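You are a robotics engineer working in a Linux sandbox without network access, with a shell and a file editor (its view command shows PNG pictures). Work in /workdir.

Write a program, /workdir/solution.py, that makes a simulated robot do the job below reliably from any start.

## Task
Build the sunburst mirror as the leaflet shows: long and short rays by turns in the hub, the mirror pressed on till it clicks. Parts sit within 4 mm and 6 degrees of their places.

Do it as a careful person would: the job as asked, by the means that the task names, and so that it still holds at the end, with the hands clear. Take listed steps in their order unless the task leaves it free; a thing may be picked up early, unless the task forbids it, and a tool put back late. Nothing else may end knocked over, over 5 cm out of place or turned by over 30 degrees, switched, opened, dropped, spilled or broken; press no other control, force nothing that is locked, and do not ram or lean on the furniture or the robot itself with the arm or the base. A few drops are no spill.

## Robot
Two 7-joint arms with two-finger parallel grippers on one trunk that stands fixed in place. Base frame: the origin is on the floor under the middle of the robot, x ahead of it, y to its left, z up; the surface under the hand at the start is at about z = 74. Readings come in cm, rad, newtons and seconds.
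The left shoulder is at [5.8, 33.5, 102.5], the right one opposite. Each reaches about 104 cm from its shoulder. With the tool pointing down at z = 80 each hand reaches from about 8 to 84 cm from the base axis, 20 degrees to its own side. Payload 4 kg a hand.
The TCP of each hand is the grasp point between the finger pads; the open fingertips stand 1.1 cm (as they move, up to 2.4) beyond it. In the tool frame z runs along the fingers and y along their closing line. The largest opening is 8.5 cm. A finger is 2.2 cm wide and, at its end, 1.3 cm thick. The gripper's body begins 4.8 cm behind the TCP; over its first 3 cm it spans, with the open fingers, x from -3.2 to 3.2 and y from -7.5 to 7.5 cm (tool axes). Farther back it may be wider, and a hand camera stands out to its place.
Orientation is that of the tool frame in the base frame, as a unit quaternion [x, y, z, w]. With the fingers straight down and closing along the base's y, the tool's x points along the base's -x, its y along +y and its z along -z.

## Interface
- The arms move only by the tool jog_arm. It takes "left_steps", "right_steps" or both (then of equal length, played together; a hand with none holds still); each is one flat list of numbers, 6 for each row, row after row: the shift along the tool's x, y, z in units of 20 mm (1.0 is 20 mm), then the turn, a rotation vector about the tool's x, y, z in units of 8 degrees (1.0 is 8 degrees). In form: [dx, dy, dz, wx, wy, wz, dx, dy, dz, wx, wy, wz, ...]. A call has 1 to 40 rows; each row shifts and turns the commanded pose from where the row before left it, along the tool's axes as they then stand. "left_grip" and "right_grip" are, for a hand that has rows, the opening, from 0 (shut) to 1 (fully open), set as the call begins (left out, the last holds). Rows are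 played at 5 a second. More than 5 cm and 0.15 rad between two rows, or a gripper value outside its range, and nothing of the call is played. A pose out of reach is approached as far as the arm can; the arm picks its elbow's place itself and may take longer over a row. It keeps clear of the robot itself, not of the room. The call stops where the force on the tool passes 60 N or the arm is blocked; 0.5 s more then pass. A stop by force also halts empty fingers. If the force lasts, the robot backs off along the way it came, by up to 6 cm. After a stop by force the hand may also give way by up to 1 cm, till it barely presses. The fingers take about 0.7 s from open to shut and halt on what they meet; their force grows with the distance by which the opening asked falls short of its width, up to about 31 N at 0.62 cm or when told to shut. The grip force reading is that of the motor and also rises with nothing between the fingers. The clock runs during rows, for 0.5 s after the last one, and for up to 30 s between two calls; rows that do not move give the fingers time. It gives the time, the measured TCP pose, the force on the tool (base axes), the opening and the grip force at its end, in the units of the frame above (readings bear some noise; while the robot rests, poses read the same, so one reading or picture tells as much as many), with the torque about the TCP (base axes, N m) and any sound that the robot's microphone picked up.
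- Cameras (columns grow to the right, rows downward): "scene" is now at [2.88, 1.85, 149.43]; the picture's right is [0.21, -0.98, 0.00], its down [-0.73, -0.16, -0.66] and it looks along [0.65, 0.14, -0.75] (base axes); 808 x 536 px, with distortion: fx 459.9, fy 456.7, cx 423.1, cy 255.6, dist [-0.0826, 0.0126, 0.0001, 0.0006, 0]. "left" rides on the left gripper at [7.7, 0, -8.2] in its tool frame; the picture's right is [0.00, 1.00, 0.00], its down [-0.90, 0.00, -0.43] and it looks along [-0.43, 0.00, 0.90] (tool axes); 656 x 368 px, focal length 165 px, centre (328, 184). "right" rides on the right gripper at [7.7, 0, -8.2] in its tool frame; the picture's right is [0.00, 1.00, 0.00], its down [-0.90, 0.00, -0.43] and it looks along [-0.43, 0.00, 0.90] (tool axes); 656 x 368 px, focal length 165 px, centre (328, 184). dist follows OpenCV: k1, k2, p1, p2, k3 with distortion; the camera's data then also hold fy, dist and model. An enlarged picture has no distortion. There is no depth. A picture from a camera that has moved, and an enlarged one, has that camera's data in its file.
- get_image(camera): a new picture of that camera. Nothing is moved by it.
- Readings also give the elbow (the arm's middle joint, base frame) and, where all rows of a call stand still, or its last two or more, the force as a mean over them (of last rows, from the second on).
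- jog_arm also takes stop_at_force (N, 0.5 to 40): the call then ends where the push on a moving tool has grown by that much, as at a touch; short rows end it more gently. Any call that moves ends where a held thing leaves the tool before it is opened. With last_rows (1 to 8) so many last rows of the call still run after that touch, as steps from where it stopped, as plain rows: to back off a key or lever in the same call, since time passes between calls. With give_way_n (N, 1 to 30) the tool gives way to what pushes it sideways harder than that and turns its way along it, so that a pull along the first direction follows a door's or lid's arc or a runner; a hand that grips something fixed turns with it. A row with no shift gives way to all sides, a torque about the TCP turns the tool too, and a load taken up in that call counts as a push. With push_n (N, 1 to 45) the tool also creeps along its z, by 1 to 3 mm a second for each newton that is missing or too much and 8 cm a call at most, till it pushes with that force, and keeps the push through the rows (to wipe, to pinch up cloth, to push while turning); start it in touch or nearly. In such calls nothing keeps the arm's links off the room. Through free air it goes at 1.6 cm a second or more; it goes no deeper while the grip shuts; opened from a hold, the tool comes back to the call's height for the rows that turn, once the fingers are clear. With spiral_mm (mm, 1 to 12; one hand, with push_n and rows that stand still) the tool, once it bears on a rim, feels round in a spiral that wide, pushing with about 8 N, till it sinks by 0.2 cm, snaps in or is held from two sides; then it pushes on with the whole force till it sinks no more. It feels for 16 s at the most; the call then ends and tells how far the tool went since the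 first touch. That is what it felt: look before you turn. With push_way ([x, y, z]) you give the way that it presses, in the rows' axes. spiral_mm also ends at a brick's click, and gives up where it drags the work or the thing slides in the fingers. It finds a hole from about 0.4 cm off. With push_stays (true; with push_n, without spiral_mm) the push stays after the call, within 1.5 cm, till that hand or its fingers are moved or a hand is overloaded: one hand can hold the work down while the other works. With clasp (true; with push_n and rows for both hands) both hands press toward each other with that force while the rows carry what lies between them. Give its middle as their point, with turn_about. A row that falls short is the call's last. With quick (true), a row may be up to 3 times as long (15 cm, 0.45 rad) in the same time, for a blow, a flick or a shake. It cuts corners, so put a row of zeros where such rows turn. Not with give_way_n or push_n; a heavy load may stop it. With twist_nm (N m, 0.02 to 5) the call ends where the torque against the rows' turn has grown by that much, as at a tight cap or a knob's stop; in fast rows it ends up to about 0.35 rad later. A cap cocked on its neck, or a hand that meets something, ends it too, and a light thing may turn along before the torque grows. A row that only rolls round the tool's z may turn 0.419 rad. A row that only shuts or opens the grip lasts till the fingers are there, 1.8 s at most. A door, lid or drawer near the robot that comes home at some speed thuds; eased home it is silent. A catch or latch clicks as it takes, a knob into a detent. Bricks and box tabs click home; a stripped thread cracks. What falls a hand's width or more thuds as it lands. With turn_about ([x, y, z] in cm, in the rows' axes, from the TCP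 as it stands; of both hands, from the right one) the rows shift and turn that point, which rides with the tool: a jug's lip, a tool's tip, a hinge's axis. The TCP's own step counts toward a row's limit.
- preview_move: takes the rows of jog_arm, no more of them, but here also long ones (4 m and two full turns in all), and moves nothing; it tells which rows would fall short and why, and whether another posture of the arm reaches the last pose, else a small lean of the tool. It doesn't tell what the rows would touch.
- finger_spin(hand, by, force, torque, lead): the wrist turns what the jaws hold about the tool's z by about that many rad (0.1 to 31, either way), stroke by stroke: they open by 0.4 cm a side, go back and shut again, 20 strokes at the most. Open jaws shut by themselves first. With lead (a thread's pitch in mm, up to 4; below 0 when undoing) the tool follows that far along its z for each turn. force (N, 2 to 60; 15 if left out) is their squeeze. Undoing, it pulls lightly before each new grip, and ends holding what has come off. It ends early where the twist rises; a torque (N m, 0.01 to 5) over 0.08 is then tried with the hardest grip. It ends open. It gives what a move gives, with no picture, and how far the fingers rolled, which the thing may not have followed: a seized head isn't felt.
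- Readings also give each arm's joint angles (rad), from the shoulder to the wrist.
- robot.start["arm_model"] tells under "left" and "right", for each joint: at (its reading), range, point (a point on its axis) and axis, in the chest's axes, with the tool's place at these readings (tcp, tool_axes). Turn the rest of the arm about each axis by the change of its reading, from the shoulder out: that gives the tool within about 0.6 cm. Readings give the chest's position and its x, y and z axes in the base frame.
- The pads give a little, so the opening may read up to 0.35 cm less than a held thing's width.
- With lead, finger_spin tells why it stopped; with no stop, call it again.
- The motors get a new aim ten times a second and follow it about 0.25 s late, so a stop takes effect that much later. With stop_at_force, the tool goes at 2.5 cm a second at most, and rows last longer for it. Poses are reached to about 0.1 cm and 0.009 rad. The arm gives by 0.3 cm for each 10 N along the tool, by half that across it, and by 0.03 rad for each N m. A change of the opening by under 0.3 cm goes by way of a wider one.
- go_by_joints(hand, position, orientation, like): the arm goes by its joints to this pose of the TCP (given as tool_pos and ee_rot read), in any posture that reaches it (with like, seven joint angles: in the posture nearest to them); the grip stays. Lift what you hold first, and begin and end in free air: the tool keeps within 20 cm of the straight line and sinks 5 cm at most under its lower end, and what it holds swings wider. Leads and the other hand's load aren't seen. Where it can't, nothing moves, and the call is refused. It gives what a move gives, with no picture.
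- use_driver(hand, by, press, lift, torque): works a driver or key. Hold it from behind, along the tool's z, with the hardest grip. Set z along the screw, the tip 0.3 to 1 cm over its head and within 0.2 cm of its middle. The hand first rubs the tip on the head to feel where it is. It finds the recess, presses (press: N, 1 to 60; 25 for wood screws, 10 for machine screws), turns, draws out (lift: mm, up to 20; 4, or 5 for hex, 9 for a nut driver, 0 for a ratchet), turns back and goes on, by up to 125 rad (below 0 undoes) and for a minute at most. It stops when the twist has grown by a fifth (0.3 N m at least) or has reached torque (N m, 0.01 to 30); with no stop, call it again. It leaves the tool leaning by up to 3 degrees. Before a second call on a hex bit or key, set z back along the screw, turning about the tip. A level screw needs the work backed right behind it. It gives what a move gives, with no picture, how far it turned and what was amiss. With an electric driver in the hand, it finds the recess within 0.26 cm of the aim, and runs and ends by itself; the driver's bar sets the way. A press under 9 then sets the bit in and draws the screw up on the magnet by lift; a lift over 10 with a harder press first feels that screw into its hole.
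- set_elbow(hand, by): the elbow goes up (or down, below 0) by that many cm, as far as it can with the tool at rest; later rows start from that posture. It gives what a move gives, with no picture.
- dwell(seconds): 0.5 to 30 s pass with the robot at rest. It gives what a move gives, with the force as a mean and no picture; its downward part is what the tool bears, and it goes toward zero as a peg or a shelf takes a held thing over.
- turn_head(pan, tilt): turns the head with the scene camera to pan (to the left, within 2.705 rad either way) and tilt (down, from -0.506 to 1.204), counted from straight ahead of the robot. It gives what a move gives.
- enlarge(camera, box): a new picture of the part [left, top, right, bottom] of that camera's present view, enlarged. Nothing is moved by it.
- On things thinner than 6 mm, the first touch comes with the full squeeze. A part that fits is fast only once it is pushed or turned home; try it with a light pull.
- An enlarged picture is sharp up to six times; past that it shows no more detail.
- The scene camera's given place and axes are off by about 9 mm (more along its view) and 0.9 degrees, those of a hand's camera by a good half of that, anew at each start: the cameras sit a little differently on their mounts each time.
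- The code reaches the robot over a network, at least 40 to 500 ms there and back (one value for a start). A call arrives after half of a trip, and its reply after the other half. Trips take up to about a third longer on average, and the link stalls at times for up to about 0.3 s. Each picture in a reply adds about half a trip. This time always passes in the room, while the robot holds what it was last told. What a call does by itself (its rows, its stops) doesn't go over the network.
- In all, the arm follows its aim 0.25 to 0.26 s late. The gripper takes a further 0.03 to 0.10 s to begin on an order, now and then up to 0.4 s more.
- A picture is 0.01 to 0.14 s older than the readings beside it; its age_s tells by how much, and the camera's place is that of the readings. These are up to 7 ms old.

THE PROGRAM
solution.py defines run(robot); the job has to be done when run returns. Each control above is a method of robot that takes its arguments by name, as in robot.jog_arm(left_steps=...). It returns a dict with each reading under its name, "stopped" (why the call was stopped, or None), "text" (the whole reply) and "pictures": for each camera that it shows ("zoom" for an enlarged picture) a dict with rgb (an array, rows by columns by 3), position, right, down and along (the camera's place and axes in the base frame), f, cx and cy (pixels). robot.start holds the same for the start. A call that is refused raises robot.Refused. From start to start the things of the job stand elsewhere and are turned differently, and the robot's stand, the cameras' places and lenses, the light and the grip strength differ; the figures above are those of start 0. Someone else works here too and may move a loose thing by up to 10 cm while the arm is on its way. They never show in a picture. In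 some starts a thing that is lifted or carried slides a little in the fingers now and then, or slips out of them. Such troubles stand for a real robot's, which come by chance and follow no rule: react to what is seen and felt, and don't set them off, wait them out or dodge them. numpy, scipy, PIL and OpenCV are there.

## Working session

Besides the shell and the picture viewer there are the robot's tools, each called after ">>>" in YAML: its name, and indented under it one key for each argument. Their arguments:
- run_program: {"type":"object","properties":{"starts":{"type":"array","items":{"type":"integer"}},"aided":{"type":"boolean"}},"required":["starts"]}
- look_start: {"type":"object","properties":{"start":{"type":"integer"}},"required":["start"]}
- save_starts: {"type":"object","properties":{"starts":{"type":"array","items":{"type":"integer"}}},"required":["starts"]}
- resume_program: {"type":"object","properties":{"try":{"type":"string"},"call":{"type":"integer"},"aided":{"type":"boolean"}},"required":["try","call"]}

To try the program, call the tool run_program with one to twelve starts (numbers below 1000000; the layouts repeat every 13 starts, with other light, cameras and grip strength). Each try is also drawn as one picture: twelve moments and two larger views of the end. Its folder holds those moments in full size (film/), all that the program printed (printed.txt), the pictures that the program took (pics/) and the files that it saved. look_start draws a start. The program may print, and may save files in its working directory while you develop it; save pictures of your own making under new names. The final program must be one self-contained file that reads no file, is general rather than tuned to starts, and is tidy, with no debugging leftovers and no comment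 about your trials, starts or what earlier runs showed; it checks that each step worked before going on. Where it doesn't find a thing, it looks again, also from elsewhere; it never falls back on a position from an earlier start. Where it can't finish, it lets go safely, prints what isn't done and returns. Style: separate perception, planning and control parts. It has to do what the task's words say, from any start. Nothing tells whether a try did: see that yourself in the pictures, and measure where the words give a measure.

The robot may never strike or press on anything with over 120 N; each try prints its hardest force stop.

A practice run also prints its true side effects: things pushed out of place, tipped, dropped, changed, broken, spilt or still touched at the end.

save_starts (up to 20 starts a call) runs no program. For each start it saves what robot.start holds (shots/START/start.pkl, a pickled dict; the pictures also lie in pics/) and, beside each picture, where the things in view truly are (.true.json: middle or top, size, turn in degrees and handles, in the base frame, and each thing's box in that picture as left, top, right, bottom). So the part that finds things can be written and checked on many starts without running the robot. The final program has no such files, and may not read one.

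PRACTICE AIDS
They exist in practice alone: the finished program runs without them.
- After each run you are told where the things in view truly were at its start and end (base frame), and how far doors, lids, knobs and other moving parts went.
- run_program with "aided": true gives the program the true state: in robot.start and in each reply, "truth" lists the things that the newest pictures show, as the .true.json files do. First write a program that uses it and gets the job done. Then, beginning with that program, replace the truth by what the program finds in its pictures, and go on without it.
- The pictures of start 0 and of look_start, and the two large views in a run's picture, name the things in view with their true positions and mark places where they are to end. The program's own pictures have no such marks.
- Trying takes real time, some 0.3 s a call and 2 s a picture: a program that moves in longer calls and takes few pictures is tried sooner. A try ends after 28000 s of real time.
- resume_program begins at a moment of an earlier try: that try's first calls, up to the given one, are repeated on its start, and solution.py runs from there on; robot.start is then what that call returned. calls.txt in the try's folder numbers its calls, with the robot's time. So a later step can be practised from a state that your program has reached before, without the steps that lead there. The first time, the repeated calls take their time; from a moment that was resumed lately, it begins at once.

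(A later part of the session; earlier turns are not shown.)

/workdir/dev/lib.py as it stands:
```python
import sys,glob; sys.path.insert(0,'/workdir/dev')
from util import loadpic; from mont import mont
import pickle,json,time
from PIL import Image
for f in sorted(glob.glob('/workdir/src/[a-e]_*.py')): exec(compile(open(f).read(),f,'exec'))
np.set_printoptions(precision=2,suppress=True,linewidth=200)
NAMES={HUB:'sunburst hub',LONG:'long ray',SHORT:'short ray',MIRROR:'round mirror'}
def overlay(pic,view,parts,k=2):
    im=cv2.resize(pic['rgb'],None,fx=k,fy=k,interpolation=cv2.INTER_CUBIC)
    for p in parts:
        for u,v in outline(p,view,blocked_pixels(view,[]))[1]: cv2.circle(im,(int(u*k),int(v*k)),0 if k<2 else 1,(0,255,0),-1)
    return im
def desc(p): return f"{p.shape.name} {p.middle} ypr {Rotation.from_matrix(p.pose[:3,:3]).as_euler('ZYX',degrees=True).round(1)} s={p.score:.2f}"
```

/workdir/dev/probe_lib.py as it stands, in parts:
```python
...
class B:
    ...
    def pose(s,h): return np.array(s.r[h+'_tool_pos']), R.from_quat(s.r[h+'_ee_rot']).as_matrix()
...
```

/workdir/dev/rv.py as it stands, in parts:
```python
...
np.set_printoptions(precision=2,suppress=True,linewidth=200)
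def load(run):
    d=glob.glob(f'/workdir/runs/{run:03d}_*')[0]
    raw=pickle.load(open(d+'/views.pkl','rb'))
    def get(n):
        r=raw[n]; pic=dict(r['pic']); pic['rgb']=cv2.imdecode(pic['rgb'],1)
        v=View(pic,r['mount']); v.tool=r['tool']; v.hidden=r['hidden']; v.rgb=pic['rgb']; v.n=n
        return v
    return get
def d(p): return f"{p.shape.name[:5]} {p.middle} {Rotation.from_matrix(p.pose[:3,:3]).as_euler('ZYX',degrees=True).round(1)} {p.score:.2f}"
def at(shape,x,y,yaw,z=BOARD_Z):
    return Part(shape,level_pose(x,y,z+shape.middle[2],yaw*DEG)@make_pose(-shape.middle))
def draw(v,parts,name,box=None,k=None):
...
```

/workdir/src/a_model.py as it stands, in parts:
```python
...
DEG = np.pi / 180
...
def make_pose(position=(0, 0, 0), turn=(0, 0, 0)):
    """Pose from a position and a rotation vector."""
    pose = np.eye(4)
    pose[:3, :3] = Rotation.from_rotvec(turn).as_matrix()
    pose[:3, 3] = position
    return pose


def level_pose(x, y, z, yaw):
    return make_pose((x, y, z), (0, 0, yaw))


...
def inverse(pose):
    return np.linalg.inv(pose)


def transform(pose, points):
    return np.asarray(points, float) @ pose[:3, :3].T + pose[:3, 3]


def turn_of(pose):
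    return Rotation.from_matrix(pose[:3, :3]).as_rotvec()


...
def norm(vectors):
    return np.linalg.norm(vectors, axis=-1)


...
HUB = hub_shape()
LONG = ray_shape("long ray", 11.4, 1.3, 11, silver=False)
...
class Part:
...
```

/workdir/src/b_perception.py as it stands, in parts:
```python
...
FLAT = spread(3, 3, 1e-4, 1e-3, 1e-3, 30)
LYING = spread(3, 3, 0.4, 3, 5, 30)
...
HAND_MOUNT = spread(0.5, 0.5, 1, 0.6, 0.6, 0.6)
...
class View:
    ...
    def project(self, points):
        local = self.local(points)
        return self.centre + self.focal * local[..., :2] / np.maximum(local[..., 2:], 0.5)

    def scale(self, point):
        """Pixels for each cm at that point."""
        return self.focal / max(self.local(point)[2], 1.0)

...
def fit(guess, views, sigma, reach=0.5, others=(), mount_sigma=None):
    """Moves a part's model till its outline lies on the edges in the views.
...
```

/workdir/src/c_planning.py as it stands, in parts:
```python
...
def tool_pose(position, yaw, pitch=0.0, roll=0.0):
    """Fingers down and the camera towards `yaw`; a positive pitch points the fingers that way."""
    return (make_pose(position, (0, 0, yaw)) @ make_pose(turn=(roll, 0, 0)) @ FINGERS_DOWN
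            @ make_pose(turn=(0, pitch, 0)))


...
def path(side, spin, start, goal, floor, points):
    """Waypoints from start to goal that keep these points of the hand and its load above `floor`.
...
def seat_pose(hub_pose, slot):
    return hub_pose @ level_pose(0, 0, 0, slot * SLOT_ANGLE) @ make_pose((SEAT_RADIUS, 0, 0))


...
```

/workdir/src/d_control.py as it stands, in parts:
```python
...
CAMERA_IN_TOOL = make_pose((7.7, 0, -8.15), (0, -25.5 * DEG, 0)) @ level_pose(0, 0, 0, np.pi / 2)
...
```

```bash
cd /workdir && cat > dev/lg.sh <<'EOF'
#!/bin/sh
# lg.sh RUN_start [from to] : compact log
f=/workdir/runs/$1/log.txt
awk -v a=${2:-0} -v b=${3:-99999} '$1>=a && $1<=b' $f | grep -v ' drift ' | grep -v 'lower 0.00 ()' | grep -v ' then same' | grep -Ev 'held v[0-9]+ 0\.[789][0-9] \[' | sed -E 's/ +/ /g; s/\[ /[/g; s/ \]/]/g; s/-?0\. -?0\.\]/]/g; s/ x\[.*roll/ roll/' | cut -c1-${W:-230}
EOF
chmod +x dev/lg.sh; dev/lg.sh 013_start0 0 900
```

```text
 47.6 CAL hub [66.38 11.9 75.8] [28. ] 0.94 [-0.12 0.29 1.48] [0.11 -0.36 -0.31]
 47.6 review [3] +long [73.07 27.82 75.5] [-112. ] 0.86; +short [56.18 2.62 75.5] [-82. ] 0.94; +short [65.96 -0.83 75.5] [28. ] 0.83
 90.4 CAL hub [66.28 11.9 75.8] [27. ] 0.96 [0.55 0.33 -1.17] [-0.76 -0.29 0.27]
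 90.4 review [9] +long [53.55 27.51 74.7] [117. ] 0.76; +short [82.04 -3.16 75.5] [138. ] 0.86
 102.5 SCENE 10 6 (array([-0.06, -0.08, -2.67]), array([-0.78, -0.12, 0.62]))
 102.5 review [16, 17] +short [65.88 -0.9 75.5] [29. ] 0.97; +short [73.64 -10.83 75.5] [-104. ] 0.97; +short [56.08 2.6 75.5] [-81. ] 0.91; +short [82.27 -3.2 75.5] [138. ] 0.81; +mirro [63.08 -14.88 75.6] [4. ] 0.77; +hub [66.32
 102.5 PLAN v18 left long [64.88 33.2 75.5] [105. ] 0.93 -> seat [62.82 18.65 75.5] 117 cost 0.0 grasp [6.2 0. 2.67] roll 0.00
 137.2 took v20 1.4 long [64.93 32.95 75.5] [105. ] 0.86 off [0.09 -0.01 0.]
 143.5 hover [0.03 0.12 1.34] hub [66.38 11.91] 27.6
 149.6 lower 0.00 (3.0, 0.1) 
 159.2 inspect v23 ['l 0.18 1 0.84']
 163.2 PLAN v26 left long [53.65 27.06 75.36] [118. 6. -7.] 0.89 -> seat [73.2 15.4 75.5] 28 cost 0.2 grasp [5.9 0. 2.85] roll 0.00
 184.2 took v28 1.41 long [53.74 27.16 75.43] [117. 6. -10.] 0.87 off [0.01 -0. -0.23]
 192.2 hover [0.09 -0.06 1.46] hub [66.4 11.93] 27.6
 198.0 lower 0.15 (3.0, 0.1) stop
 209.9 inspect v31 ['l 0.16 0 0.81', 'l 0.06 0 0.87']
 213.8 PLAN v34 left long [72.98 27.87 75.5] [-112. ] 0.91 -> seat [70.01 5.15 75.5] -62 cost 0.8 grasp [5.9 0. 2.85] roll 0.00
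 233.3 took v36 1.39 long [73.02 27.62 75.5] [-112. ] 0.83 off [0.05 0. -0.03]
 240.5 hover [-0.02 -0.11 1.75] hub [66.36 11.91] 27.6
 246.6 lower 0.00 (3.0, 0.1) 
 258.8 inspect v39 ['l 0.16 1 0.82', 'l 0.11 0 0.83', 'l 0.13 0 0.82']
 262.8 PLAN v42 left short [56.21 2.65 75.5] [-82. ] 0.91 -> aside [56.48 -3.58 75.5] -90 cost 3.2 grasp [4.55 0. 2.67] roll 0.00
 286.9 took v44 1.42 short [56.18 2.63 75.5] [-81. ] 0.80 off [0. -0. -0.16]
 288.9 held v45 0.67 [-0.01 ] [-0. -0. 0.06]
 306.0 PLAN v48 left long [82.31 43.53 75.5] [-76. ] 0.89 -> seat [59.73 8.37 75.5] -152 cost 3.9 grasp [6.2 -0.59 3.08] roll 0.24
 316.4 then left long [82.57 43.27 75.6] [-76. 0. 4.] 0.90 -> seat [59.73 8.37 75.5] -152 cost 3.2 grasp [5.85 -0.29 3.07] roll 0.12
 327.5 took v50 1.47 long [82.51 43.27 75.6] [-77. -0. 9.] 0.84 off [0.17 -0.13 -0.15]
 336.0 hover [0.01 0.11 1.48] hub [66.36 11.89] 27.6
 341.6 lower 0.27 (3.0, 0.1) stop
 351.4 inspect v53 ['l 0.15 1 0.82', 'l 0.15 0 0.92', 'l 0.40 6 0.84', 'l 0.20 0 0.81']
 355.7 PLAN v56 left long [59.75 8.37 75.89] [-151. 3. 5.] 0.82 -> seat [59.69 8.39 75.5] -152 cost 0.0 grasp [6.2 0. 2.67] roll 0.00
 363.4 SETBACK <run_path>.Setback: the plan for the long ray does not stand a closer look
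 368.7 PLAN v59 left short [56.6 -3.66 75.5] [-90. ] 0.92 -> seat [68.2 17.53 75.5] 73 cost 0.0 grasp [4.55 0. 2.67] roll 0.00
 390.4 took v61 1.4 short [56.59 -3.62 75.5] [-89. ] 0.80 off [0.09 -0.01 0.02]
 401.3 hover [-0.02 -0.02 1.51] hub [66.37 11.89] 27.6
 407.2 lower 0.06 (3.0, 0.1) stop
 418.0 inspect v64 ['s 0.18 4 0.85', 'l 0.16 1 0.85', 'l 0.04 0 0.92', 'l 0.39 6 0.84', 'l 0.10 0 0.77']
 422.0 PLAN v67 right long [59.74 8.37 75.89] [-151. 3. 4.] 0.81 -> seat [59.69 8.38 75.5] -152 cost 0.1 grasp [6.2 0. 2.67] roll 0.00
 431.0 review [67] ~mirro [62.6 -14.63 75.6] [3. ] 0.88 by [-0.47 0.03 0.]
 431.0 SETBACK <run_path>.Setback: the plan for the long ray does not stand a closer look
 436.5 PLAN v70 left long [69.64 5.06 75.5] [-63. ] 0.93 -> seat [69.95 5.15 75.5] -62 cost 0.2 grasp [5.9 0. 2.85] roll 0.00
 444.2 SETBACK <run_path>.Setback: the plan for the long ray does not stand a closer look
 449.4 PLAN v73 left short [65.92 -0.81 75.5] [28. ] 0.96 -> seat [64.66 6.26 75.5] -107 cost 0.2 grasp [4.25 0. 2.85] roll 0.00
 472.7 took v75 1.39 short [66. -0.73 75.5] [29. ] 0.80 off [-0.03 -0. -0.1]
 481.1 held v76 0.72 SLID [-0.11 -0. 0.1] [-0.04 -0.79 0.17]
 486.6 hover [-0.03 0.09 1.49] hub [66.34 11.9] 27.5
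 493.9 lower 0.25 (3.0, 0.1) stop
 504.8 inspect v78 ['s 0.03 0 0.79', 's 0.07 1 0.79', 'l 0.16 1 0.83', 'l 0.19 0 0.83', 'l 0.12 1 0.75', 'l 0.17 0 0.81']
 508.8 PLAN v81 right short [73.71 -10.58 75.5] [-104. ] 0.97 -> seat [60.8 13.65 75.5] 163 cost 1.1 grasp [4.85 -0. 2.85] roll 0.00
 529.0 took v83 1.4 short [73.53 -10.53 75.5] [-106. ] 0.80 off [0.03 0.02 0.05]
 533.7 held v84 0.68 [-0. -0.01 0.] [0. -0. -0.22]
 540.2 held v85 0.68 [-0. 0.01 0.] [0. -0. -0.37]
 540.2 hover [0.06 0.06 1.44] hub [66.28 11.88] 26.9
 548.0 lower 0.00 (3.0, 0.1) 
 557.8 inspect v86 ['s 0.02 0 0.91', 's 0.03 0 0.94', 's 0.22 3 0.82', 'l 0.12 0 0.97', 'l 0.07 0 0.92', 'l 0.02 1 0.94', 'l 0.17 1 0.82']
 563.4 PLAN v89 left short [82.27 -3.2 75.5] [138. ] 0.81 -> aside [58.49 -5.57 75.5] 60 cost 7.3 grasp [5.38 0. 2.9] roll 0.00
 588.5 took v91 1.39 short [82.4 -3.08 75.5] [139. ] 0.80 off [-0.01 -0.02 0.05]
 593.7 held v92 0.62 [0. ] [0. 0. -0.06]
 602.0 lower 0.08 () stop
 610.9 PLAN v95 left short [58.49 -5.57 75.5] [60. ] 0.92 -> seat [71.89 10.03 75.5] -18 cost 1.6 grasp [4.25 0. 2.85] roll 0.00
 621.2 review [95] ~mirro [63.08 -14.53 75.6] [4. ] 0.88 by [0.48 0.1 0.]
 633.6 took v97 1.42 short [58.45 -5.2 75.5] [60. ] 0.92 off [0.14 -0.01 0.]
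 637.8 held v98 0.66 [-0.03 0.01 -0.] [-0. -0. -0.14]
 644.7 held v99 0.68 [-0.02 ] [-0. -0. 0.03]
 644.7 hover [-0.11 -0.06 1.39] hub [66.39 11.88] 27.6
 651.0 lower 0.60 (3.0, 0.1) stop
 653.5 held v100 0.68 [-0. ] [-0. -0. 0.07]
 653.5 hover [-0.1 -0.05 1.59] hub [66.32 11.91] 27.4
 661.4 lower 0.00 (3.0, 0.1) 
 674.2 inspect v101 ['s 0.19 2 0.81', 's 0.21 2 0.87', 's 0.27 5 0.85', 's 0.26 2 0.92', 'l 0.45 1 0.83', 'l 0.20 2 0.85', 'l 0.43 6 0.85', 'l 0.20 2 0.79']
 678.7 PLAN v104 left long [59.74 8.35 75.86] [-151. 3. 5.] 0.82 -> seat [59.8 8.12 75.5] -150 cost 0.2 grasp [6.5 -0. 2.85] roll 0.00
 696.4 then left long [59.51 8.32 76.41] [-151. 9. 7.] 0.89 -> aside [60.48 -3.56 75.5] -30 cost 18.5 grasp [6.2 0. 2.67] roll 0.00
 709.5 took v106 1.36 long [59.51 8.4 76.41] [-152. 10. 6.] 0.80 off [-0. 0.03 -0.07]
 714.8 held v107 0.84 SLID [0.21 -0.11 -1.84] [-2.22 -9.57 0.37]
 733.5 PLAN v110 left long [69.76 5.26 75.5] [-62. ] 0.93 -> seat [70.17 5.29 75.5] -60 cost 0.8 grasp [4.4 0. 2.85] roll 0.00
 756.4 took v112 1.4 long [69.89 5.13 75.5] [-62. ] 0.82 off [0.16 -0.01 0.07]
 761.0 SETBACK <run_path>.Setback: the place for the long ray is no longer free or within reach
 779.8 lower 0.07 () stop
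 790.8 PLAN v117 left long [60.34 30.44 75.5] [30. ] 0.85 -> seat [70.17 5.29 75.5] -60 cost 0.8 grasp [5.61 0. 2.91] roll 0.00
 817.6 took v119 1.38 long [60.38 30.39 75.5] [30. ] 0.85 off [-0. -0.01 -0.07]
 828.1 SETBACK <run_path>.Setback: the place for the long ray is no longer free or within reach
 847.6 PLAN v124 left short [64.53 6.13 75.5] [-107. ] 0.96 -> aside [64.35 28.46 75.5] 150 cost 3.9 grasp [4.55 0. 2.67] roll 0.00
 866.4 SETBACK <run_path>.Setback: the plan for the short ray does not stand a closer look
 871.3 PLAN v127 left long [62.89 18.77 75.5] [118. ] 0.94 -> seat [59.8 8.12 75.5] -150 cost 0.2 grasp [6.5 -0. 2.85] roll 0.00
 893.3 took v129 1.4 long [62.76 18.64 75.5] [118. ] 0.84 off [0.02 0.01 0.06]
```

```bash
cd /workdir && sed -i "s/def load(run):/def load(run,start='*'):/; s/{run:03d}_\*'/{run:03d}_start{start}'/" dev/rv.py && cat > /tmp/a.py <<'EOF'
import sys; sys.path.insert(0,'/workdir/dev')
from rv import *
V=load(13,0)
hub=at(HUB,66.35,11.9,27.5)
ims=[]
for n in (53,104,105,101):
    v=V(n); g=Part(LONG,seat_pose(hub.pose,4))
    a=fit(g,[v],FLAT,0.3,[hub]); b=fit(g,[v],LYING,0.5,[hub])
    print(n,v.pose[:3,3],d(a),'|',d(b))
    c=v.project([61.5,9.4,76]); r=10*v.scale(a.middle)
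    im=draw(v,[a,b],None,(c[0]-r,c[1]-r*.8,c[0]+r,c[1]+r*.8),3); ims.append(cv2.resize(im,(700,560),interpolation=cv2.INTER_AREA))
cv2.imwrite('/tmp/o.png',np.vstack([np.hstack(ims[:2]),np.hstack(ims[2:])]))
EOF
python3 /tmp/a.py
```

```text
53 [ 58.39  14.87 100.58] long  [59.74  8.28 75.5 ] [-151.8    0.     0. ] 0.74 | long  [59.66  8.09 75.15] [-151.     3.3    4.9] 0.89
104 [56.63 11.85 92.95] long  [59.71  8.28 75.5 ] [-152.    0.    0.] 0.80 | long  [59.67  8.14 75.17] [-151.4    1.6    4. ] 0.92
105 [52.11  5.33 88.94] long  [59.64  8.37 75.5 ] [-151.8    0.    -0. ] 0.84 | long  [59.71  8.41 75.49] [-151.5    2.7   -0.7] 0.84
101 [ 58.34  14.79 100.64] long  [59.73  8.27 75.5 ] [-151.5    0.     0. ] 0.74 | long  [59.66  8.1  75.18] [-150.8    3.2    4.5] 0.90
```

View /tmp/o.png

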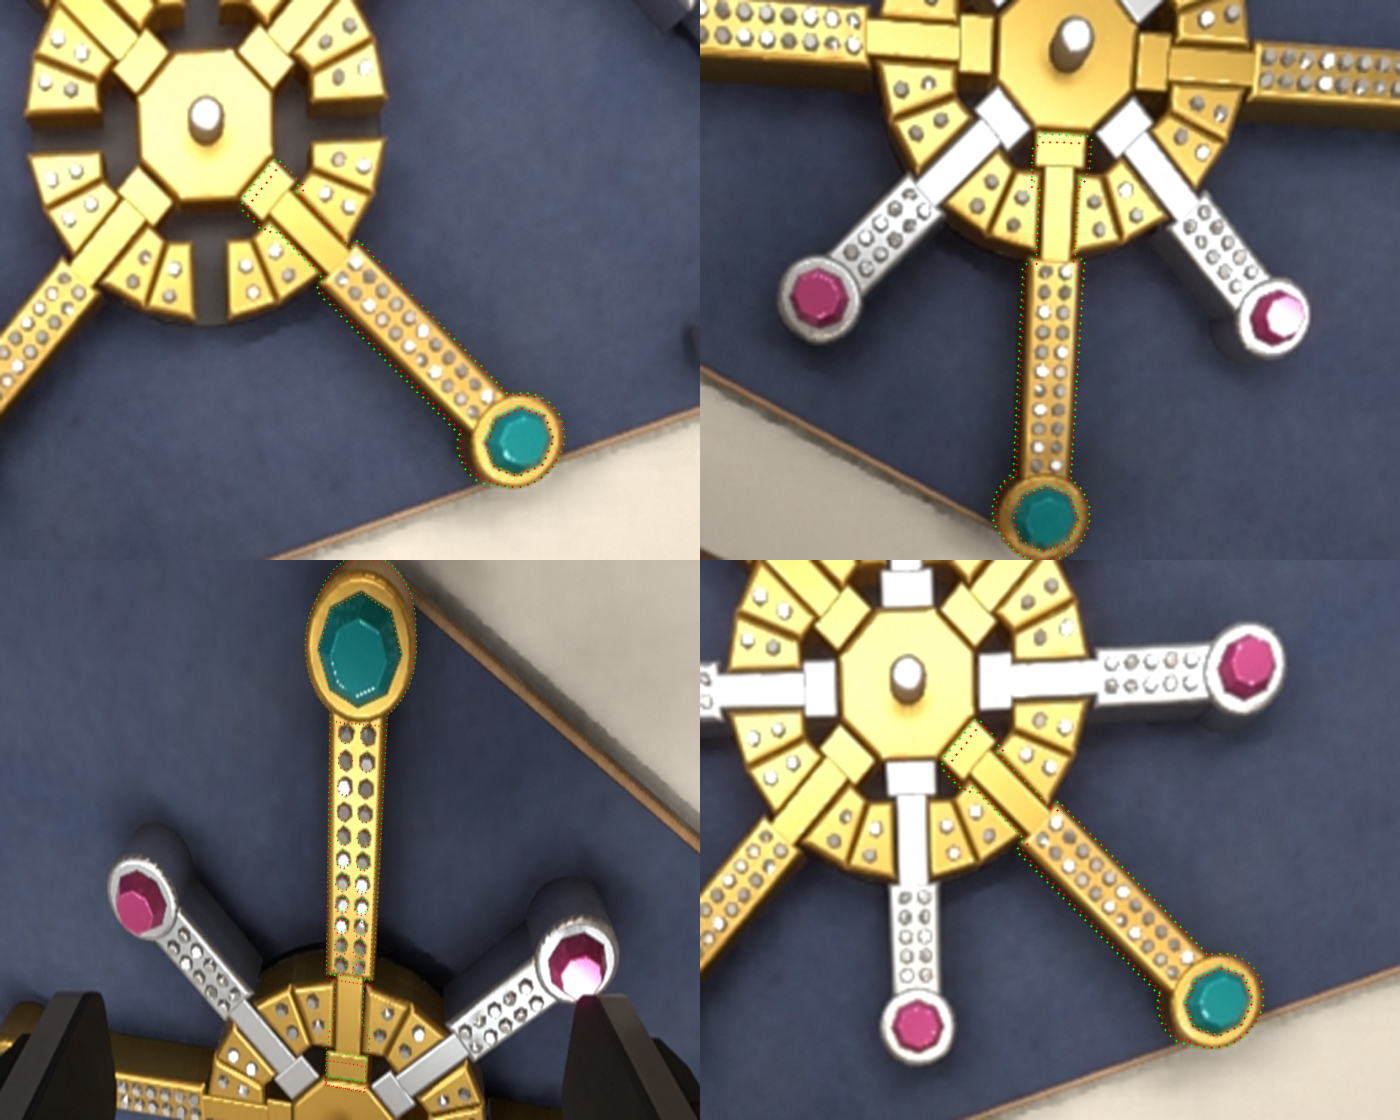

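```bash
cd /workdir && dev/lg.sh 013_start2 100 | grep -v -e ' took ' -e ' held v[0-9]* 0.[6]' | cut -c1-200; echo; dev/lg.sh 013_start5 100| grep -v -e ' took ' -e ' held v[0-9]* 0.[6]' -e inspect -e 'PLAN.*ray' | cut -c1-200 | tail -32
```

```text
 104.2 SCENE 10 4 (array([-0.3 , 2.29, 0.29]), array([-0.05, 0.55, 1.24]))
 104.2 review [16, 17] +short [73.51 -22.34 75.5] [-67. ] 0.98; +short [61.63 -21.49 75.5] [-68. ] 0.94; +short [55.55 -20.48 75.5] [-97. ] 0.85; +short [82.2 -24.71 75.5] [-170. ] 0.74; +mirro [63.05
 104.2 PLAN v18 left long [66.49 24.23 75.5] [85. ] 0.92 -> seat [61.25 -4.98 75.5] -167 cost 0.0 grasp [6.2 0. 2.67] roll 0.00
 125.6 review [18] ~long [66.02 24.06 75.5] [85. ] 0.90 by [-0.47 -0.17 0.]; ~long [56.82 16.77 75.5] [-174. ] 0.84 by [-0.47 0.01 -0.]
 148.5 hover [0.01 0.08 1.53] hub [68.66 -3.37] 11.9
 158.0 lower 0.00 (3.0, 0.1) 
 167.3 inspect v23 ['l 0.09 0 0.85']
 171.9 PLAN v26 left long [56.82 16.77 75.5] [-174. ] 0.85 -> seat [67.09 4.06 75.5] 102 cost 0.1 grasp [6.2 0. 2.67] roll 0.00
 189.4 lower -0.08 () 
 199.4 hover [-0.24 -0.18 1.48] hub [68.53 -3.25] 11.9
 208.1 lower 0.00 (3.0, 0.1) 
 217.3 inspect v31 ['l 0.09 0 0.83', 'l 0.13 1 0.82']
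 221.8 PLAN v34 left long [73.24 28.72 75.5] [-115. ] 0.86 -> seat [76.09 -1.87 75.5] 12 cost 3.6 grasp [5.51 -0.27 3.13] roll 0.12
 228.7 review [34] ~long [72.58 28.59 75.5] [-116. ] 0.75 by [-0.66 -0.12 -0.]
 231.0 then left long [72.51 28.65 75.5] [-116. ] 0.75 -> seat [76.09 -1.87 75.5] 12 cost 3.2 grasp [5.61 0. 2.91] roll 0.00
 259.9 held v38 0.79 SLID [-0.35 0.15 0.02] [0.18 -0.52 -1.09]
 259.9 SETBACK <run_path>.Setback: the hub has moved
 265.7 held v39 0.76 SLID [-0.6 0.01 -0.34] [-0.05 7.93 0.21]
 287.7 PLAN v42 left long [68.83 15.63 75.5] [-1. ] 0.82 -> seat [76.09 -1.87 75.5] 12 cost 1.5 grasp [5.37 0. 2.9] roll 0.00
 324.7 hover [0.09 -0.53 1.26] hub [68.67 -3.1] 11.8
 333.0 lower 0.31 (3.0, 0.1) stop
 345.2 inspect v47 ['l 0.34 0 0.80', 'l 0.09 0 0.84', 'l 0.13 1 0.81']
 350.0 PLAN v50 right long [76.11 -1.54 75.5] [12. ] 0.83 -> seat [76.07 -1.88 75.5] 12 cost 1.4 grasp [5.61 0. 2.91] roll 0.00
 361.6 SETBACK <run_path>.Setback: the plan for the long ray does not stand a closer look
 370.4 PLAN v53 left long [66.87 4.25 75.5] [104. ] 0.92 -> seat [67.08 4.01 75.5] 102 cost 0.1 grasp [6.2 0. 2.67] roll 0.00
 378.1 SETBACK <run_path>.Setback: the plan for the long ray does not stand a closer look
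 383.7 PLAN v56 right long [80.7 15.24 75.5] [-121. ] 0.88 -> seat [70.18 -10.87 75.5] -78 cost 3.8 grasp [7.34 -0. 2.81] roll 0.00
 391.8 review [56] ~long [80.23 15.46 75.5] [-119. ] 0.74 by [-0.47 0.22 -0.]
 401.4 lower 0.34 () 
 411.2 hover [0.03 0.16 1.5] hub [68.65 -3.2] 13.0
 415.3 lower 0.91 (3.0, 0.1) stop
 417.7 hover [-0.04 0.2 1.45] hub [68.6 -3.13] 12.7
 423.6 lower 0.27 (3.0, 0.1) 
 434.5 inspect v62 ['l 0.08 2 0.94', 'l 0.05 0 0.84', 'l 0.11 2 0.93', 'l 0.06 1 0.91']
 438.8 PLAN v65 right short [61.47 -21.54 75.5] [-70. ] 0.94 -> seat [63.64 0.03 75.5] 148 cost 0.0 grasp [4.55 0. 2.67] roll 0.00
 448.3 review [65] ~short [61.97 -21.53 75.5] [-68. ] 0.80 by [0.5 0.01 -0.]
 471.5 hover [-0.01 -0.01 1.47] hub [68.6 -3.11] 12.7
 478.7 lower 0.11 (3.0, 0.1) stop
 488.4 inspect v70 ['s 0.06 0 0.92', 'l 0.11 2 0.84', 'l 0.07 0 0.88', 'l 0.08 1 0.93', 'l 0.02 1 0.92']
 493.1 PLAN v73 right short [55.88 -20.55 75.5] [-97. ] 0.85 -> seat [65.48 -8.14 75.5] -122 cost 0.0 grasp [4.55 0. 2.67] roll 0.00
 520.4 hover [0.09 -0.01 1.45] hub [68.63 -3.06] 12.6
 528.7 lower 0.14 (3.0, 0.1) stop
 537.5 inspect v78 ['s 0.06 0 0.92', 's 0.03 0 0.86', 'l 0.11 2 0.84', 'l 0.06 1 0.80', 'l 0.08 1 0.93', 'l 0.02 1 0.92']
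 542.5 PLAN v81 right short [73.73 -22.33 75.5] [-67. ] 0.98 -> seat [71.76 1.86 75.5] 58 cost 0.8 grasp [4.25 0. 2.85] roll 0.00
 578.1 hover [0.04 -0.01 1.57] hub [68.56 -3.11] 12.8
 583.8 lower 0.00 (3.0, 0.1) 
 595.5 inspect v86 ['s 0.05 0 0.83', 's 0.05 0 0.93', 's 0.06 1 0.89', 'l 0.16 3 0.82', 'l 0.14 1 0.80', 'l 0.02 0 0.93', 'l 0.10 0 0.92']
 600.0 PLAN v89 right short [82.55 -24.59 75.5] [-169. ] 0.74 -> aside [68.09 -24.37 75.5] 119 cost 5.2 grasp [5.14 -0. 2.91] roll 0.00
 640.0 PLAN v95 right short [68.09 -24.37 75.5] [119. ] 0.96 -> seat [73.62 -6.23 75.5] -31 cost 0.8 grasp [4.25 0. 2.85] roll 0.00
 671.8 hover [-0.06 0.11 1.52] hub [68.57 -3.06] 12.8
 680.2 lower 0.00 (3.0, 0.1) 
 691.7 inspect v100 ['s 0.03 0 0.84', 's 0.06 1 0.94', 's 0.06 0 0.90', 's 0.09 1 0.86', 'l 0.20 1 0.87', 'l 0.03 1 0.75', 'l 0.10 1 0.94', 'l 0.02 1 0.92']
 696.8 PLAN v103 right mirro [63.05 -36.91 74.8] [9. ] 0.66 -> seat [68.57 -3.13 77.1] 0 cost 1.9 grasp [-0.45 0. 3.02] roll 0.00
 720.2 ! right ['stopped in row 3 (right hand): the held thing left the tool; the commanded pose is now the measured one'] [1.0, -0.4, 3.0]
 720.2 SETBACK <run_path>.Setback: the mirror slipped out of the right hand
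 728.9 review [106, 107] ~mirro [62.91 -37.47 74.8] [13. ] 0.84 by [-0.44 -0.54 -0.45]
 728.9 PLAN v108 right mirro [62.91 -37.47 74.8] [13. ] 0.84 -> seat [68.57 -3.13 77.1] 0 cost 1.9 grasp [-0.42 -0.15 3.02] roll 0.00
 736.9 review [108] ~mirro [63.44 -37.65 74.8] [15. ] 0.85 by [0.52 -0.18 -0.]
 756.1 hover [0.13 -0.11 1.26] hub [68.6 -3.07] 12.7
 762.8 lower 0.00 (3.0, 0.1) 
 765.4 ! right ['heard: snap'] [1.5, 2.8, 0.0]
 765.4 lower 1.38 (10, 0.1) stop
 773.5 inspect v113 ['s 0.12 1 0.86', 's 0.14 2 0.92', 's 0.13 1 0.87', 's 0.13 2 0.86', 'm 0.33 2 0.83', 'l 0.14 1 0.84', 'l 0.08 0 0.85', 'l 0.21 2 0.93', 'l 0.13 2 0.92']
 778.3 PLAN v116 right mirro [68.7 -3.07 76.8] [-3. 2. -0.] 0.76 -> seat [68.59 -3.13 77.1] 0 cost 2.1 grasp [-0.45 0. 3.02] roll 0.00
 791.8 SETBACK <run_path>.Setback: the plan for the mirror does not stand a closer look
 801.1 END cpu 145 views 119

 418.8 hover [0.09 0.05 1.36] hub [66.42 15.2] 2.8
 424.3 lower 1.08 (3.0, 0.1) stop
 426.6 hover [0.02 -0.12 1.34] hub [66.42 15.18] 2.8
 434.6 lower 0.00 (3.0, 0.1) 
 448.4 PLAN v70 left long [71.81 20.76 75.5] [47. ] 0.90 -> seat [71.34 20.9 75.5] 48 cost 0.0 grasp [6.2 0. 2.67] roll 0.00
 476.6 hover [-0.02 0.32 1.42] hub [66.54 15.14] 1.5
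 482.3 lower 0.00 (3.0, 0.1) 
 497.2 PLAN v78 left short [80.78 7.68 75.5] [-44. ] 0.90 -> seat [66.47 21.09 75.5] 91 cost 1.1 grasp [3.96 0. 2.91] roll 0.00
 532.4 hover [-0.01 -0.05 1.45] hub [66.56 15.2] 1.5
 536.1 lower 1.00 (3.0, 0.1) stop
 538.4 hover [-0. 0.04 1.58] hub [66.57 15.18] 1.5
 546.4 lower 0.07 (3.0, 0.1) stop
 561.1 PLAN v87 left short [66.68 9.36 75.83] [-86. 4. -4.] 0.95 -> seat [66.75 9.29 75.5] -89 cost 0.3 grasp [4.25 0. 2.85] roll 0.00
 568.0 SETBACK <run_path>.Setback: the plan for the short ray does not stand a closer look
 574.5 PLAN v90 left short [71.45 0.33 75.5] [-113. ] 0.97 -> seat [72.5 15.34 75.5] 1 cost 2.8 grasp [4.2 -0.29 3.07] roll 0.12
 608.5 hover [0.01 -0.07 1.37] hub [66.55 15.1] 1.5
 613.7 lower 1.00 (3.0, 0.1) stop
 616.0 hover [-0.03 0.06 1.56] hub [66.5 15.09] 1.6
 620.7 lower 0.46 (3.0, 0.1) stop
 638.3 PLAN v99 right mirro [74.77 -15.79 75.38] [-5. 1. 11.] 0.86 -> seat [66.55 15.17 77.1] 0 cost 2.5 grasp [-0.84 -0.31 3.11] roll 0.00
 655.8 lower 0.05 () 
 661.6 held v102 0.77 SLID [0.21 -0.07 -0.08] [3.78 -2.84 0.05]
 661.6 SETBACK <run_path>.Setback: the place for the mirror is no longer free or within reach
 672.2 lower 0.36 () stop
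 680.3 PLAN v106 left long [61.07 20.46 75.5] [137. ] 0.90 -> seat [60.84 20.21 75.5] 137 cost 0.0 grasp [6.2 0. 2.67] roll 0.00
 690.0 SETBACK <run_path>.Setback: the plan for the long ray does not stand a closer look
 693.9 PLAN v110 left mirro [66.51 -2.43 75.6] [0. ] 0.78 -> seat [66.42 15.04 77.1] 0 cost 1.9 grasp [-0.45 0. 3.02] roll 0.00
 722.4 hover [0.03 0. 1.41] hub [66.49 15.11] 1.5
 727.3 lower 0.42 (3.0, 0.1) stop
 730.1 ! left ['heard: snap'] [0.3, 1.1, 0.6]
 730.1 lower 0.86 (10, 0.1) stop
 742.1 END cpu 137 views 118
```

```bash
cd /workdir && grep -E 'CAL' runs/013_*/log.txt | cut -c1-150; awk '$1>230 && $1<280 || $1>696 && $1<722' runs/013_start2/log.txt | cut -c1-220; cat > dev/sv.py <<'EOF'
import sys; sys.path.insert(0,'/workdir/dev')
from rv import *
V=load(int(sys.argv[1]),sys.argv[2]); ims=[]
W=int(sys.argv[3])
for n in sys.argv[4:]:
    im=V(int(n)).rgb[:,:,::-1]; k=min(W/im.shape[1],W*0.75/im.shape[0]); im=cv2.resize(im,None,fx=k,fy=k,interpolation=cv2.INTER_AREA)
    im=np.pad(im,((0,int(W*.75)+1-im.shape[0]),(0,W+1-im.shape[1]),(0,0))).copy(); cv2.putText(im,'v'+n,(4,18),0,0.6,(0,255,255),2); ims.append(im)
c=max(1,1400//W)
c=min(c,len(ims))
while len(ims)%c: ims.append(ims[0]*0)
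cv2.imwrite('/tmp/o.png',np.vstack([np.hstack(ims[i:i+c]) for i in range(0,len(ims),c)]))
EOF
python3 dev/sv.py 13 2 460 36 37 38 39 103 104 105 108 110
```

```text
runs/013_start0/log.txt:  47.6 CAL hub [66.38 11.9  75.8 ] [28. -0. -0.] 0.94 [-0.12  0.29  1.48] [ 0.11 -0.36 -0.31]
runs/013_start0/log.txt:  90.4 CAL hub [66.28 11.9  75.8 ] [27.  0.  0.] 0.96 [ 0.55  0.33 -1.17] [-0.76 -0.29  0.27]
runs/013_start2/log.txt:  51.9 CAL hub [68.66 -3.23 75.8 ] [12. -0. -0.] 0.95 [ 0.19 -0.27  0.23] [ 0.33 -0.59  1.51]
runs/013_start2/log.txt:  93.4 CAL hub [68.61 -3.18 75.8 ] [13.  0.  0.] 0.95 [ 0.21 -0.56  0.18] [-0.24  0.44  0.68]
runs/013_start5/log.txt:  47.7 CAL hub [66.46 15.15 75.8 ] [ 2. -0.  0.] 0.95 [0.22 0.14 0.54] [-0.08 -0.18 -0.3 ]
runs/013_start5/log.txt:  90.2 CAL hub [66.38 15.12 75.8 ] [ 2.  0. -0.] 0.96 [ 0.   -0.26 -0.35] [ 0.02 -0.12 -0.84]
 231.0  then left long  [72.51 28.65 75.5 ] [-116.   -0.   -0.] 0.75 -> seat [76.09 -1.87 75.5 ] 12 cost 3.2 grasp [5.61 0.   2.91] x[-0.93  0.   -0.37] roll 0.00
 239.0   lower 0.00 () 
 241.0   took v36 1.42 long  [72.58 28.64 75.5 ] [-116.   -0.   -0.] 0.80 off [ 0.09  0.25 -0.  ]
 250.7   held v37 0.66 SLID [1.16 0.13 2.42] [-0.41 24.36 -0.34]
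 257.1    drift left [ 0.01 -0.16  0.46] 0.009 at [74.19 -2.12 80.27] [61.61  0.69 -1.33] [0.646, 1.089, -0.14, 1.183, 1.29, 0.754, 1.295]
 258.3    drift left [ 0.12 -0.12  0.28] 0.011 at [74.19 -2.12 80.27] [61.61  0.69 -1.33] [0.644, 1.093, -0.136, 1.182, 1.292, 0.75, 1.292]
 259.9   held v38 0.79 SLID [-0.35  0.15  0.02] [ 0.18 -0.52 -1.09]
 259.9 SETBACK <run_path>.Setback: the hub has moved
 264.3    drift left [-0.2  -0.31 -1.31] 0.009 at [67.3  15.73 80.28] [43.1   0.48 -0.36] [0.262, 0.881, -0.244, 1.918, 2.309, 0.616, 0.564]
 265.7   held v39 0.76 SLID [-0.6   0.01 -0.34] [-0.05  7.93  0.21]
 274.9   lower 0.00 () 
 279.0    drift left [-0.07  0.24  0.24] 0.006 at [67.51 15.7  80.79] [40.92  0.71 -0.18] [0.232, 0.904, -0.293, 2.005, 2.489, 0.84, 0.424]
 696.8 PLAN v103 right mirro [ 63.05 -36.91  74.8 ] [ 9. -0.  0.] 0.66 -> seat [68.57 -3.13 77.1 ] 0 cost 1.9 grasp [-0.45  0.    3.02] x[0.98 0.   0.21] roll 0.00
 707.1  then same mirro [ 63.27 -36.9   75.25] [16. -3.  8.] 0.79
 712.4    drift right [ 0.16 -0.04  0.27] 0.003 at [ 62.82 -37.35  80.15] [52.12  0.64  0.78] [-0.361, 0.803, -0.255, 1.571, -0.098, 0.621, 0.546]
 716.4   lower 0.00 () 
 718.9   took v105 5.6 mirro [ 63.35 -36.93  75.25] [17. -2.  9.] 0.92 off [ 0.06 -0.12 -0.36]
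 720.2    ! right ['stopped in row 3 (right hand): the held thing left the tool; the commanded pose is now the measured one'] [1.0, -0.4, 3.0]
 720.2 SETBACK <run_path>.Setback: the mirror slipped out of the right hand
```

View /tmp/o.png

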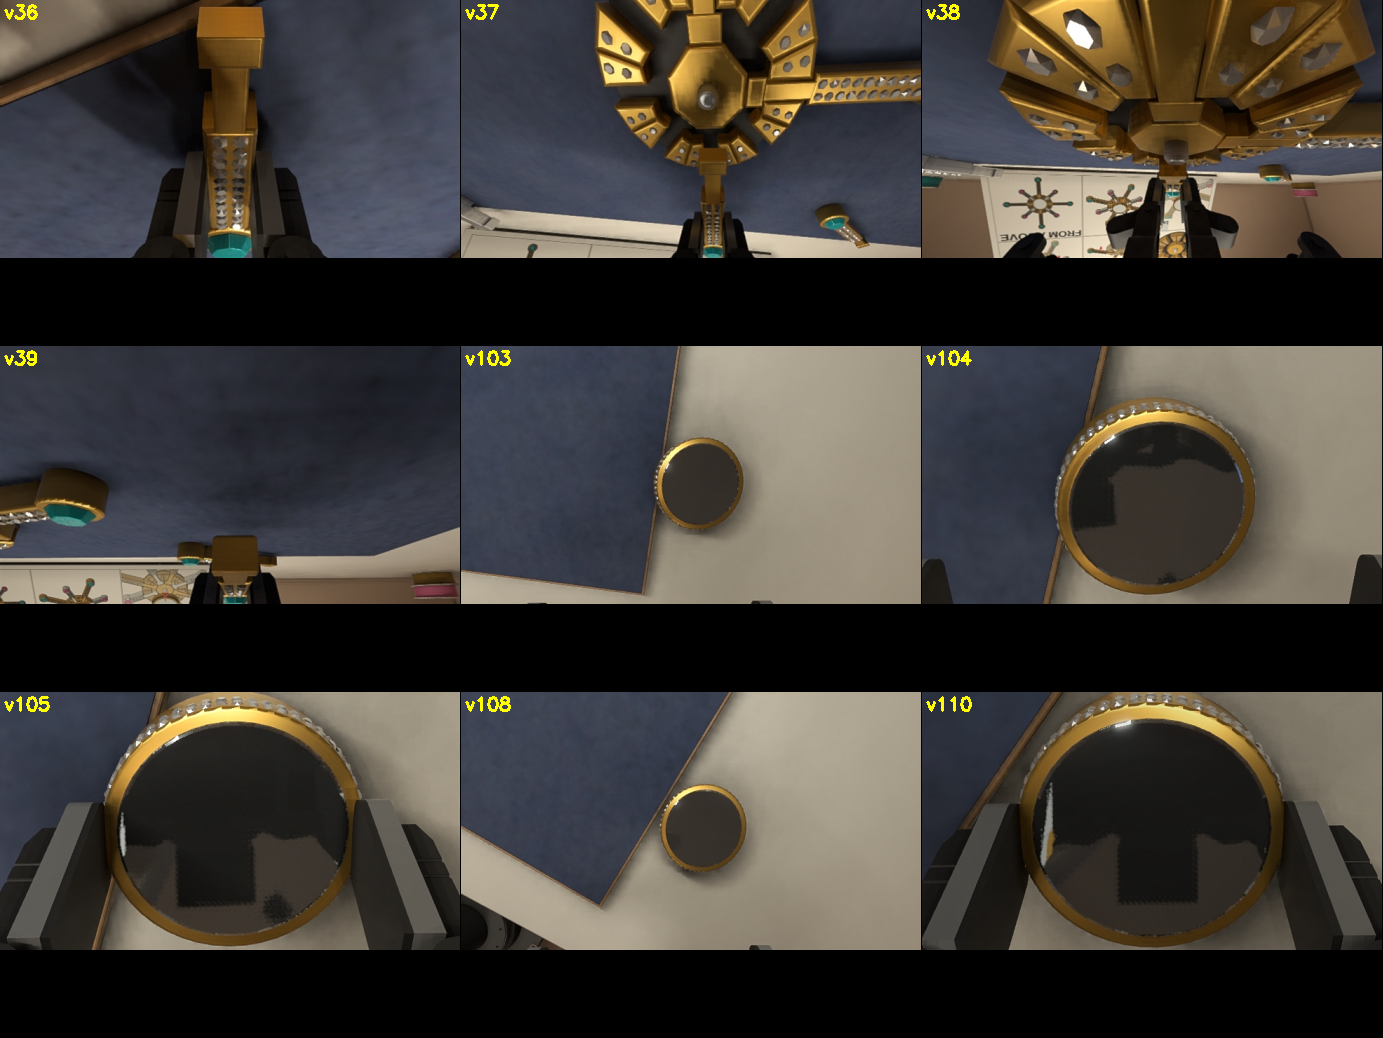

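```bash
cd /workdir && cat > /tmp/a.py <<'EOF'
import sys; sys.path.insert(0,'/workdir/dev')
from rv import *
P=np.array([68,8,75.8])
def poses(spec): return [tool_pose(P,s*DEG,p*DEG)@make_pose(o) for s,p,o in spec]
def cov(ps):
    def obs(x):
        out=[]
        for T in ps:
            C=T@CAMERA_IN_TOOL@make_pose(x[:3],x[3:6]); H=level_pose(P[0]+x[6],P[1]+x[7],P[2],x[8])
            L=inverse(C)@H; L0=inverse(T@CAMERA_IN_TOOL)@level_pose(*P,0)
            r=norm(L[:3,3]); u=L[:3,3]/r; w=turn_of(inverse(L0)@L)
            out+=[*(u/(0.03/17)),r/(0.15*(r/17)),w[2]/(0.3*DEG),*(w[:2]/(1.5*DEG))]
        return np.r_[out,x[:6]/HAND_MOUNT]
    J=np.array([(obs(np.eye(9)[i]*1e-5)-obs(np.zeros(9)))/1e-5 for i in range(9)]).T
    S=np.linalg.inv(J.T@J)
    def err(pt):   # lateral error of a point seen at this tool position
        p=transform(inverse(CAMERA_IN_TOOL),pt); G=np.c_[np.eye(3),-np.array([[0,-p[2],p[1]],[p[2],0,-p[0]],[-p[1],p[0],0]])]
        G=CAMERA_IN_TOOL[:3,:3]@G
        return np.sqrt(np.diag(G@S[:6,:6]@G.T))
    s=np.sqrt(np.diag(S)); return s[3:6]/DEG, s[6:8], round(s[8]/DEG,2), err([0,0,2]), err([10,15,19])
A=[(-100,15,(-4,0,-8)),(0,-10,(-4,0,-8)),(100,15,(-4,0,-8))]
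O=[(0,12,(-10,0,-19))]
B=[(-100,15,(-4,7,-8)),(0,-10,(-4,0,-8)),(100,15,(-4,-7,-8))]
C=[(-100,15,(-4,-7,-8)),(0,-10,(-4,0,-8)),(100,15,(-4,7,-8))]
D=[(-100,15,(-4,0,-8)),(0,-10,(-5,8,-8)),(0,-10,(-5,-8,-8)),(100,15,(-4,0,-8))]
for n,s in dict(A=A,AO=A+O,B=B,BO=B+O,CO=C+O,D=D,DO=D+O).items(): print(n,*cov(poses(s)))
EOF
python3 /tmp/a.py
```

```text
A [0.48 0.44 0.58] [0.02 0.02] 0.61 [0.22 0.06 0.92] [0.27 0.11 0.92]
AO [0.44 0.41 0.37] [0.02 0.02] 0.47 [0.12 0.04 0.35] [0.13 0.05 0.29]
B [0.47 0.43 0.28] [0.03 0.03] 0.36 [0.06 0.05 0.1 ] [0.13 0.06 0.14]
BO [0.23 0.34 0.27] [0.03 0.03] 0.35 [0.05 0.04 0.1 ] [0.1  0.05 0.12]
CO [0.28 0.29 0.19] [0.03 0.02] 0.26 [0.04 0.04 0.1 ] [0.08 0.04 0.1 ]
D [0.45 0.32 0.17] [0.02 0.02] 0.22 [0.05 0.04 0.06] [0.1  0.06 0.11]
DO [0.23 0.26 0.14] [0.02 0.02] 0.21 [0.03 0.03 0.06] [0.06 0.04 0.08]
```

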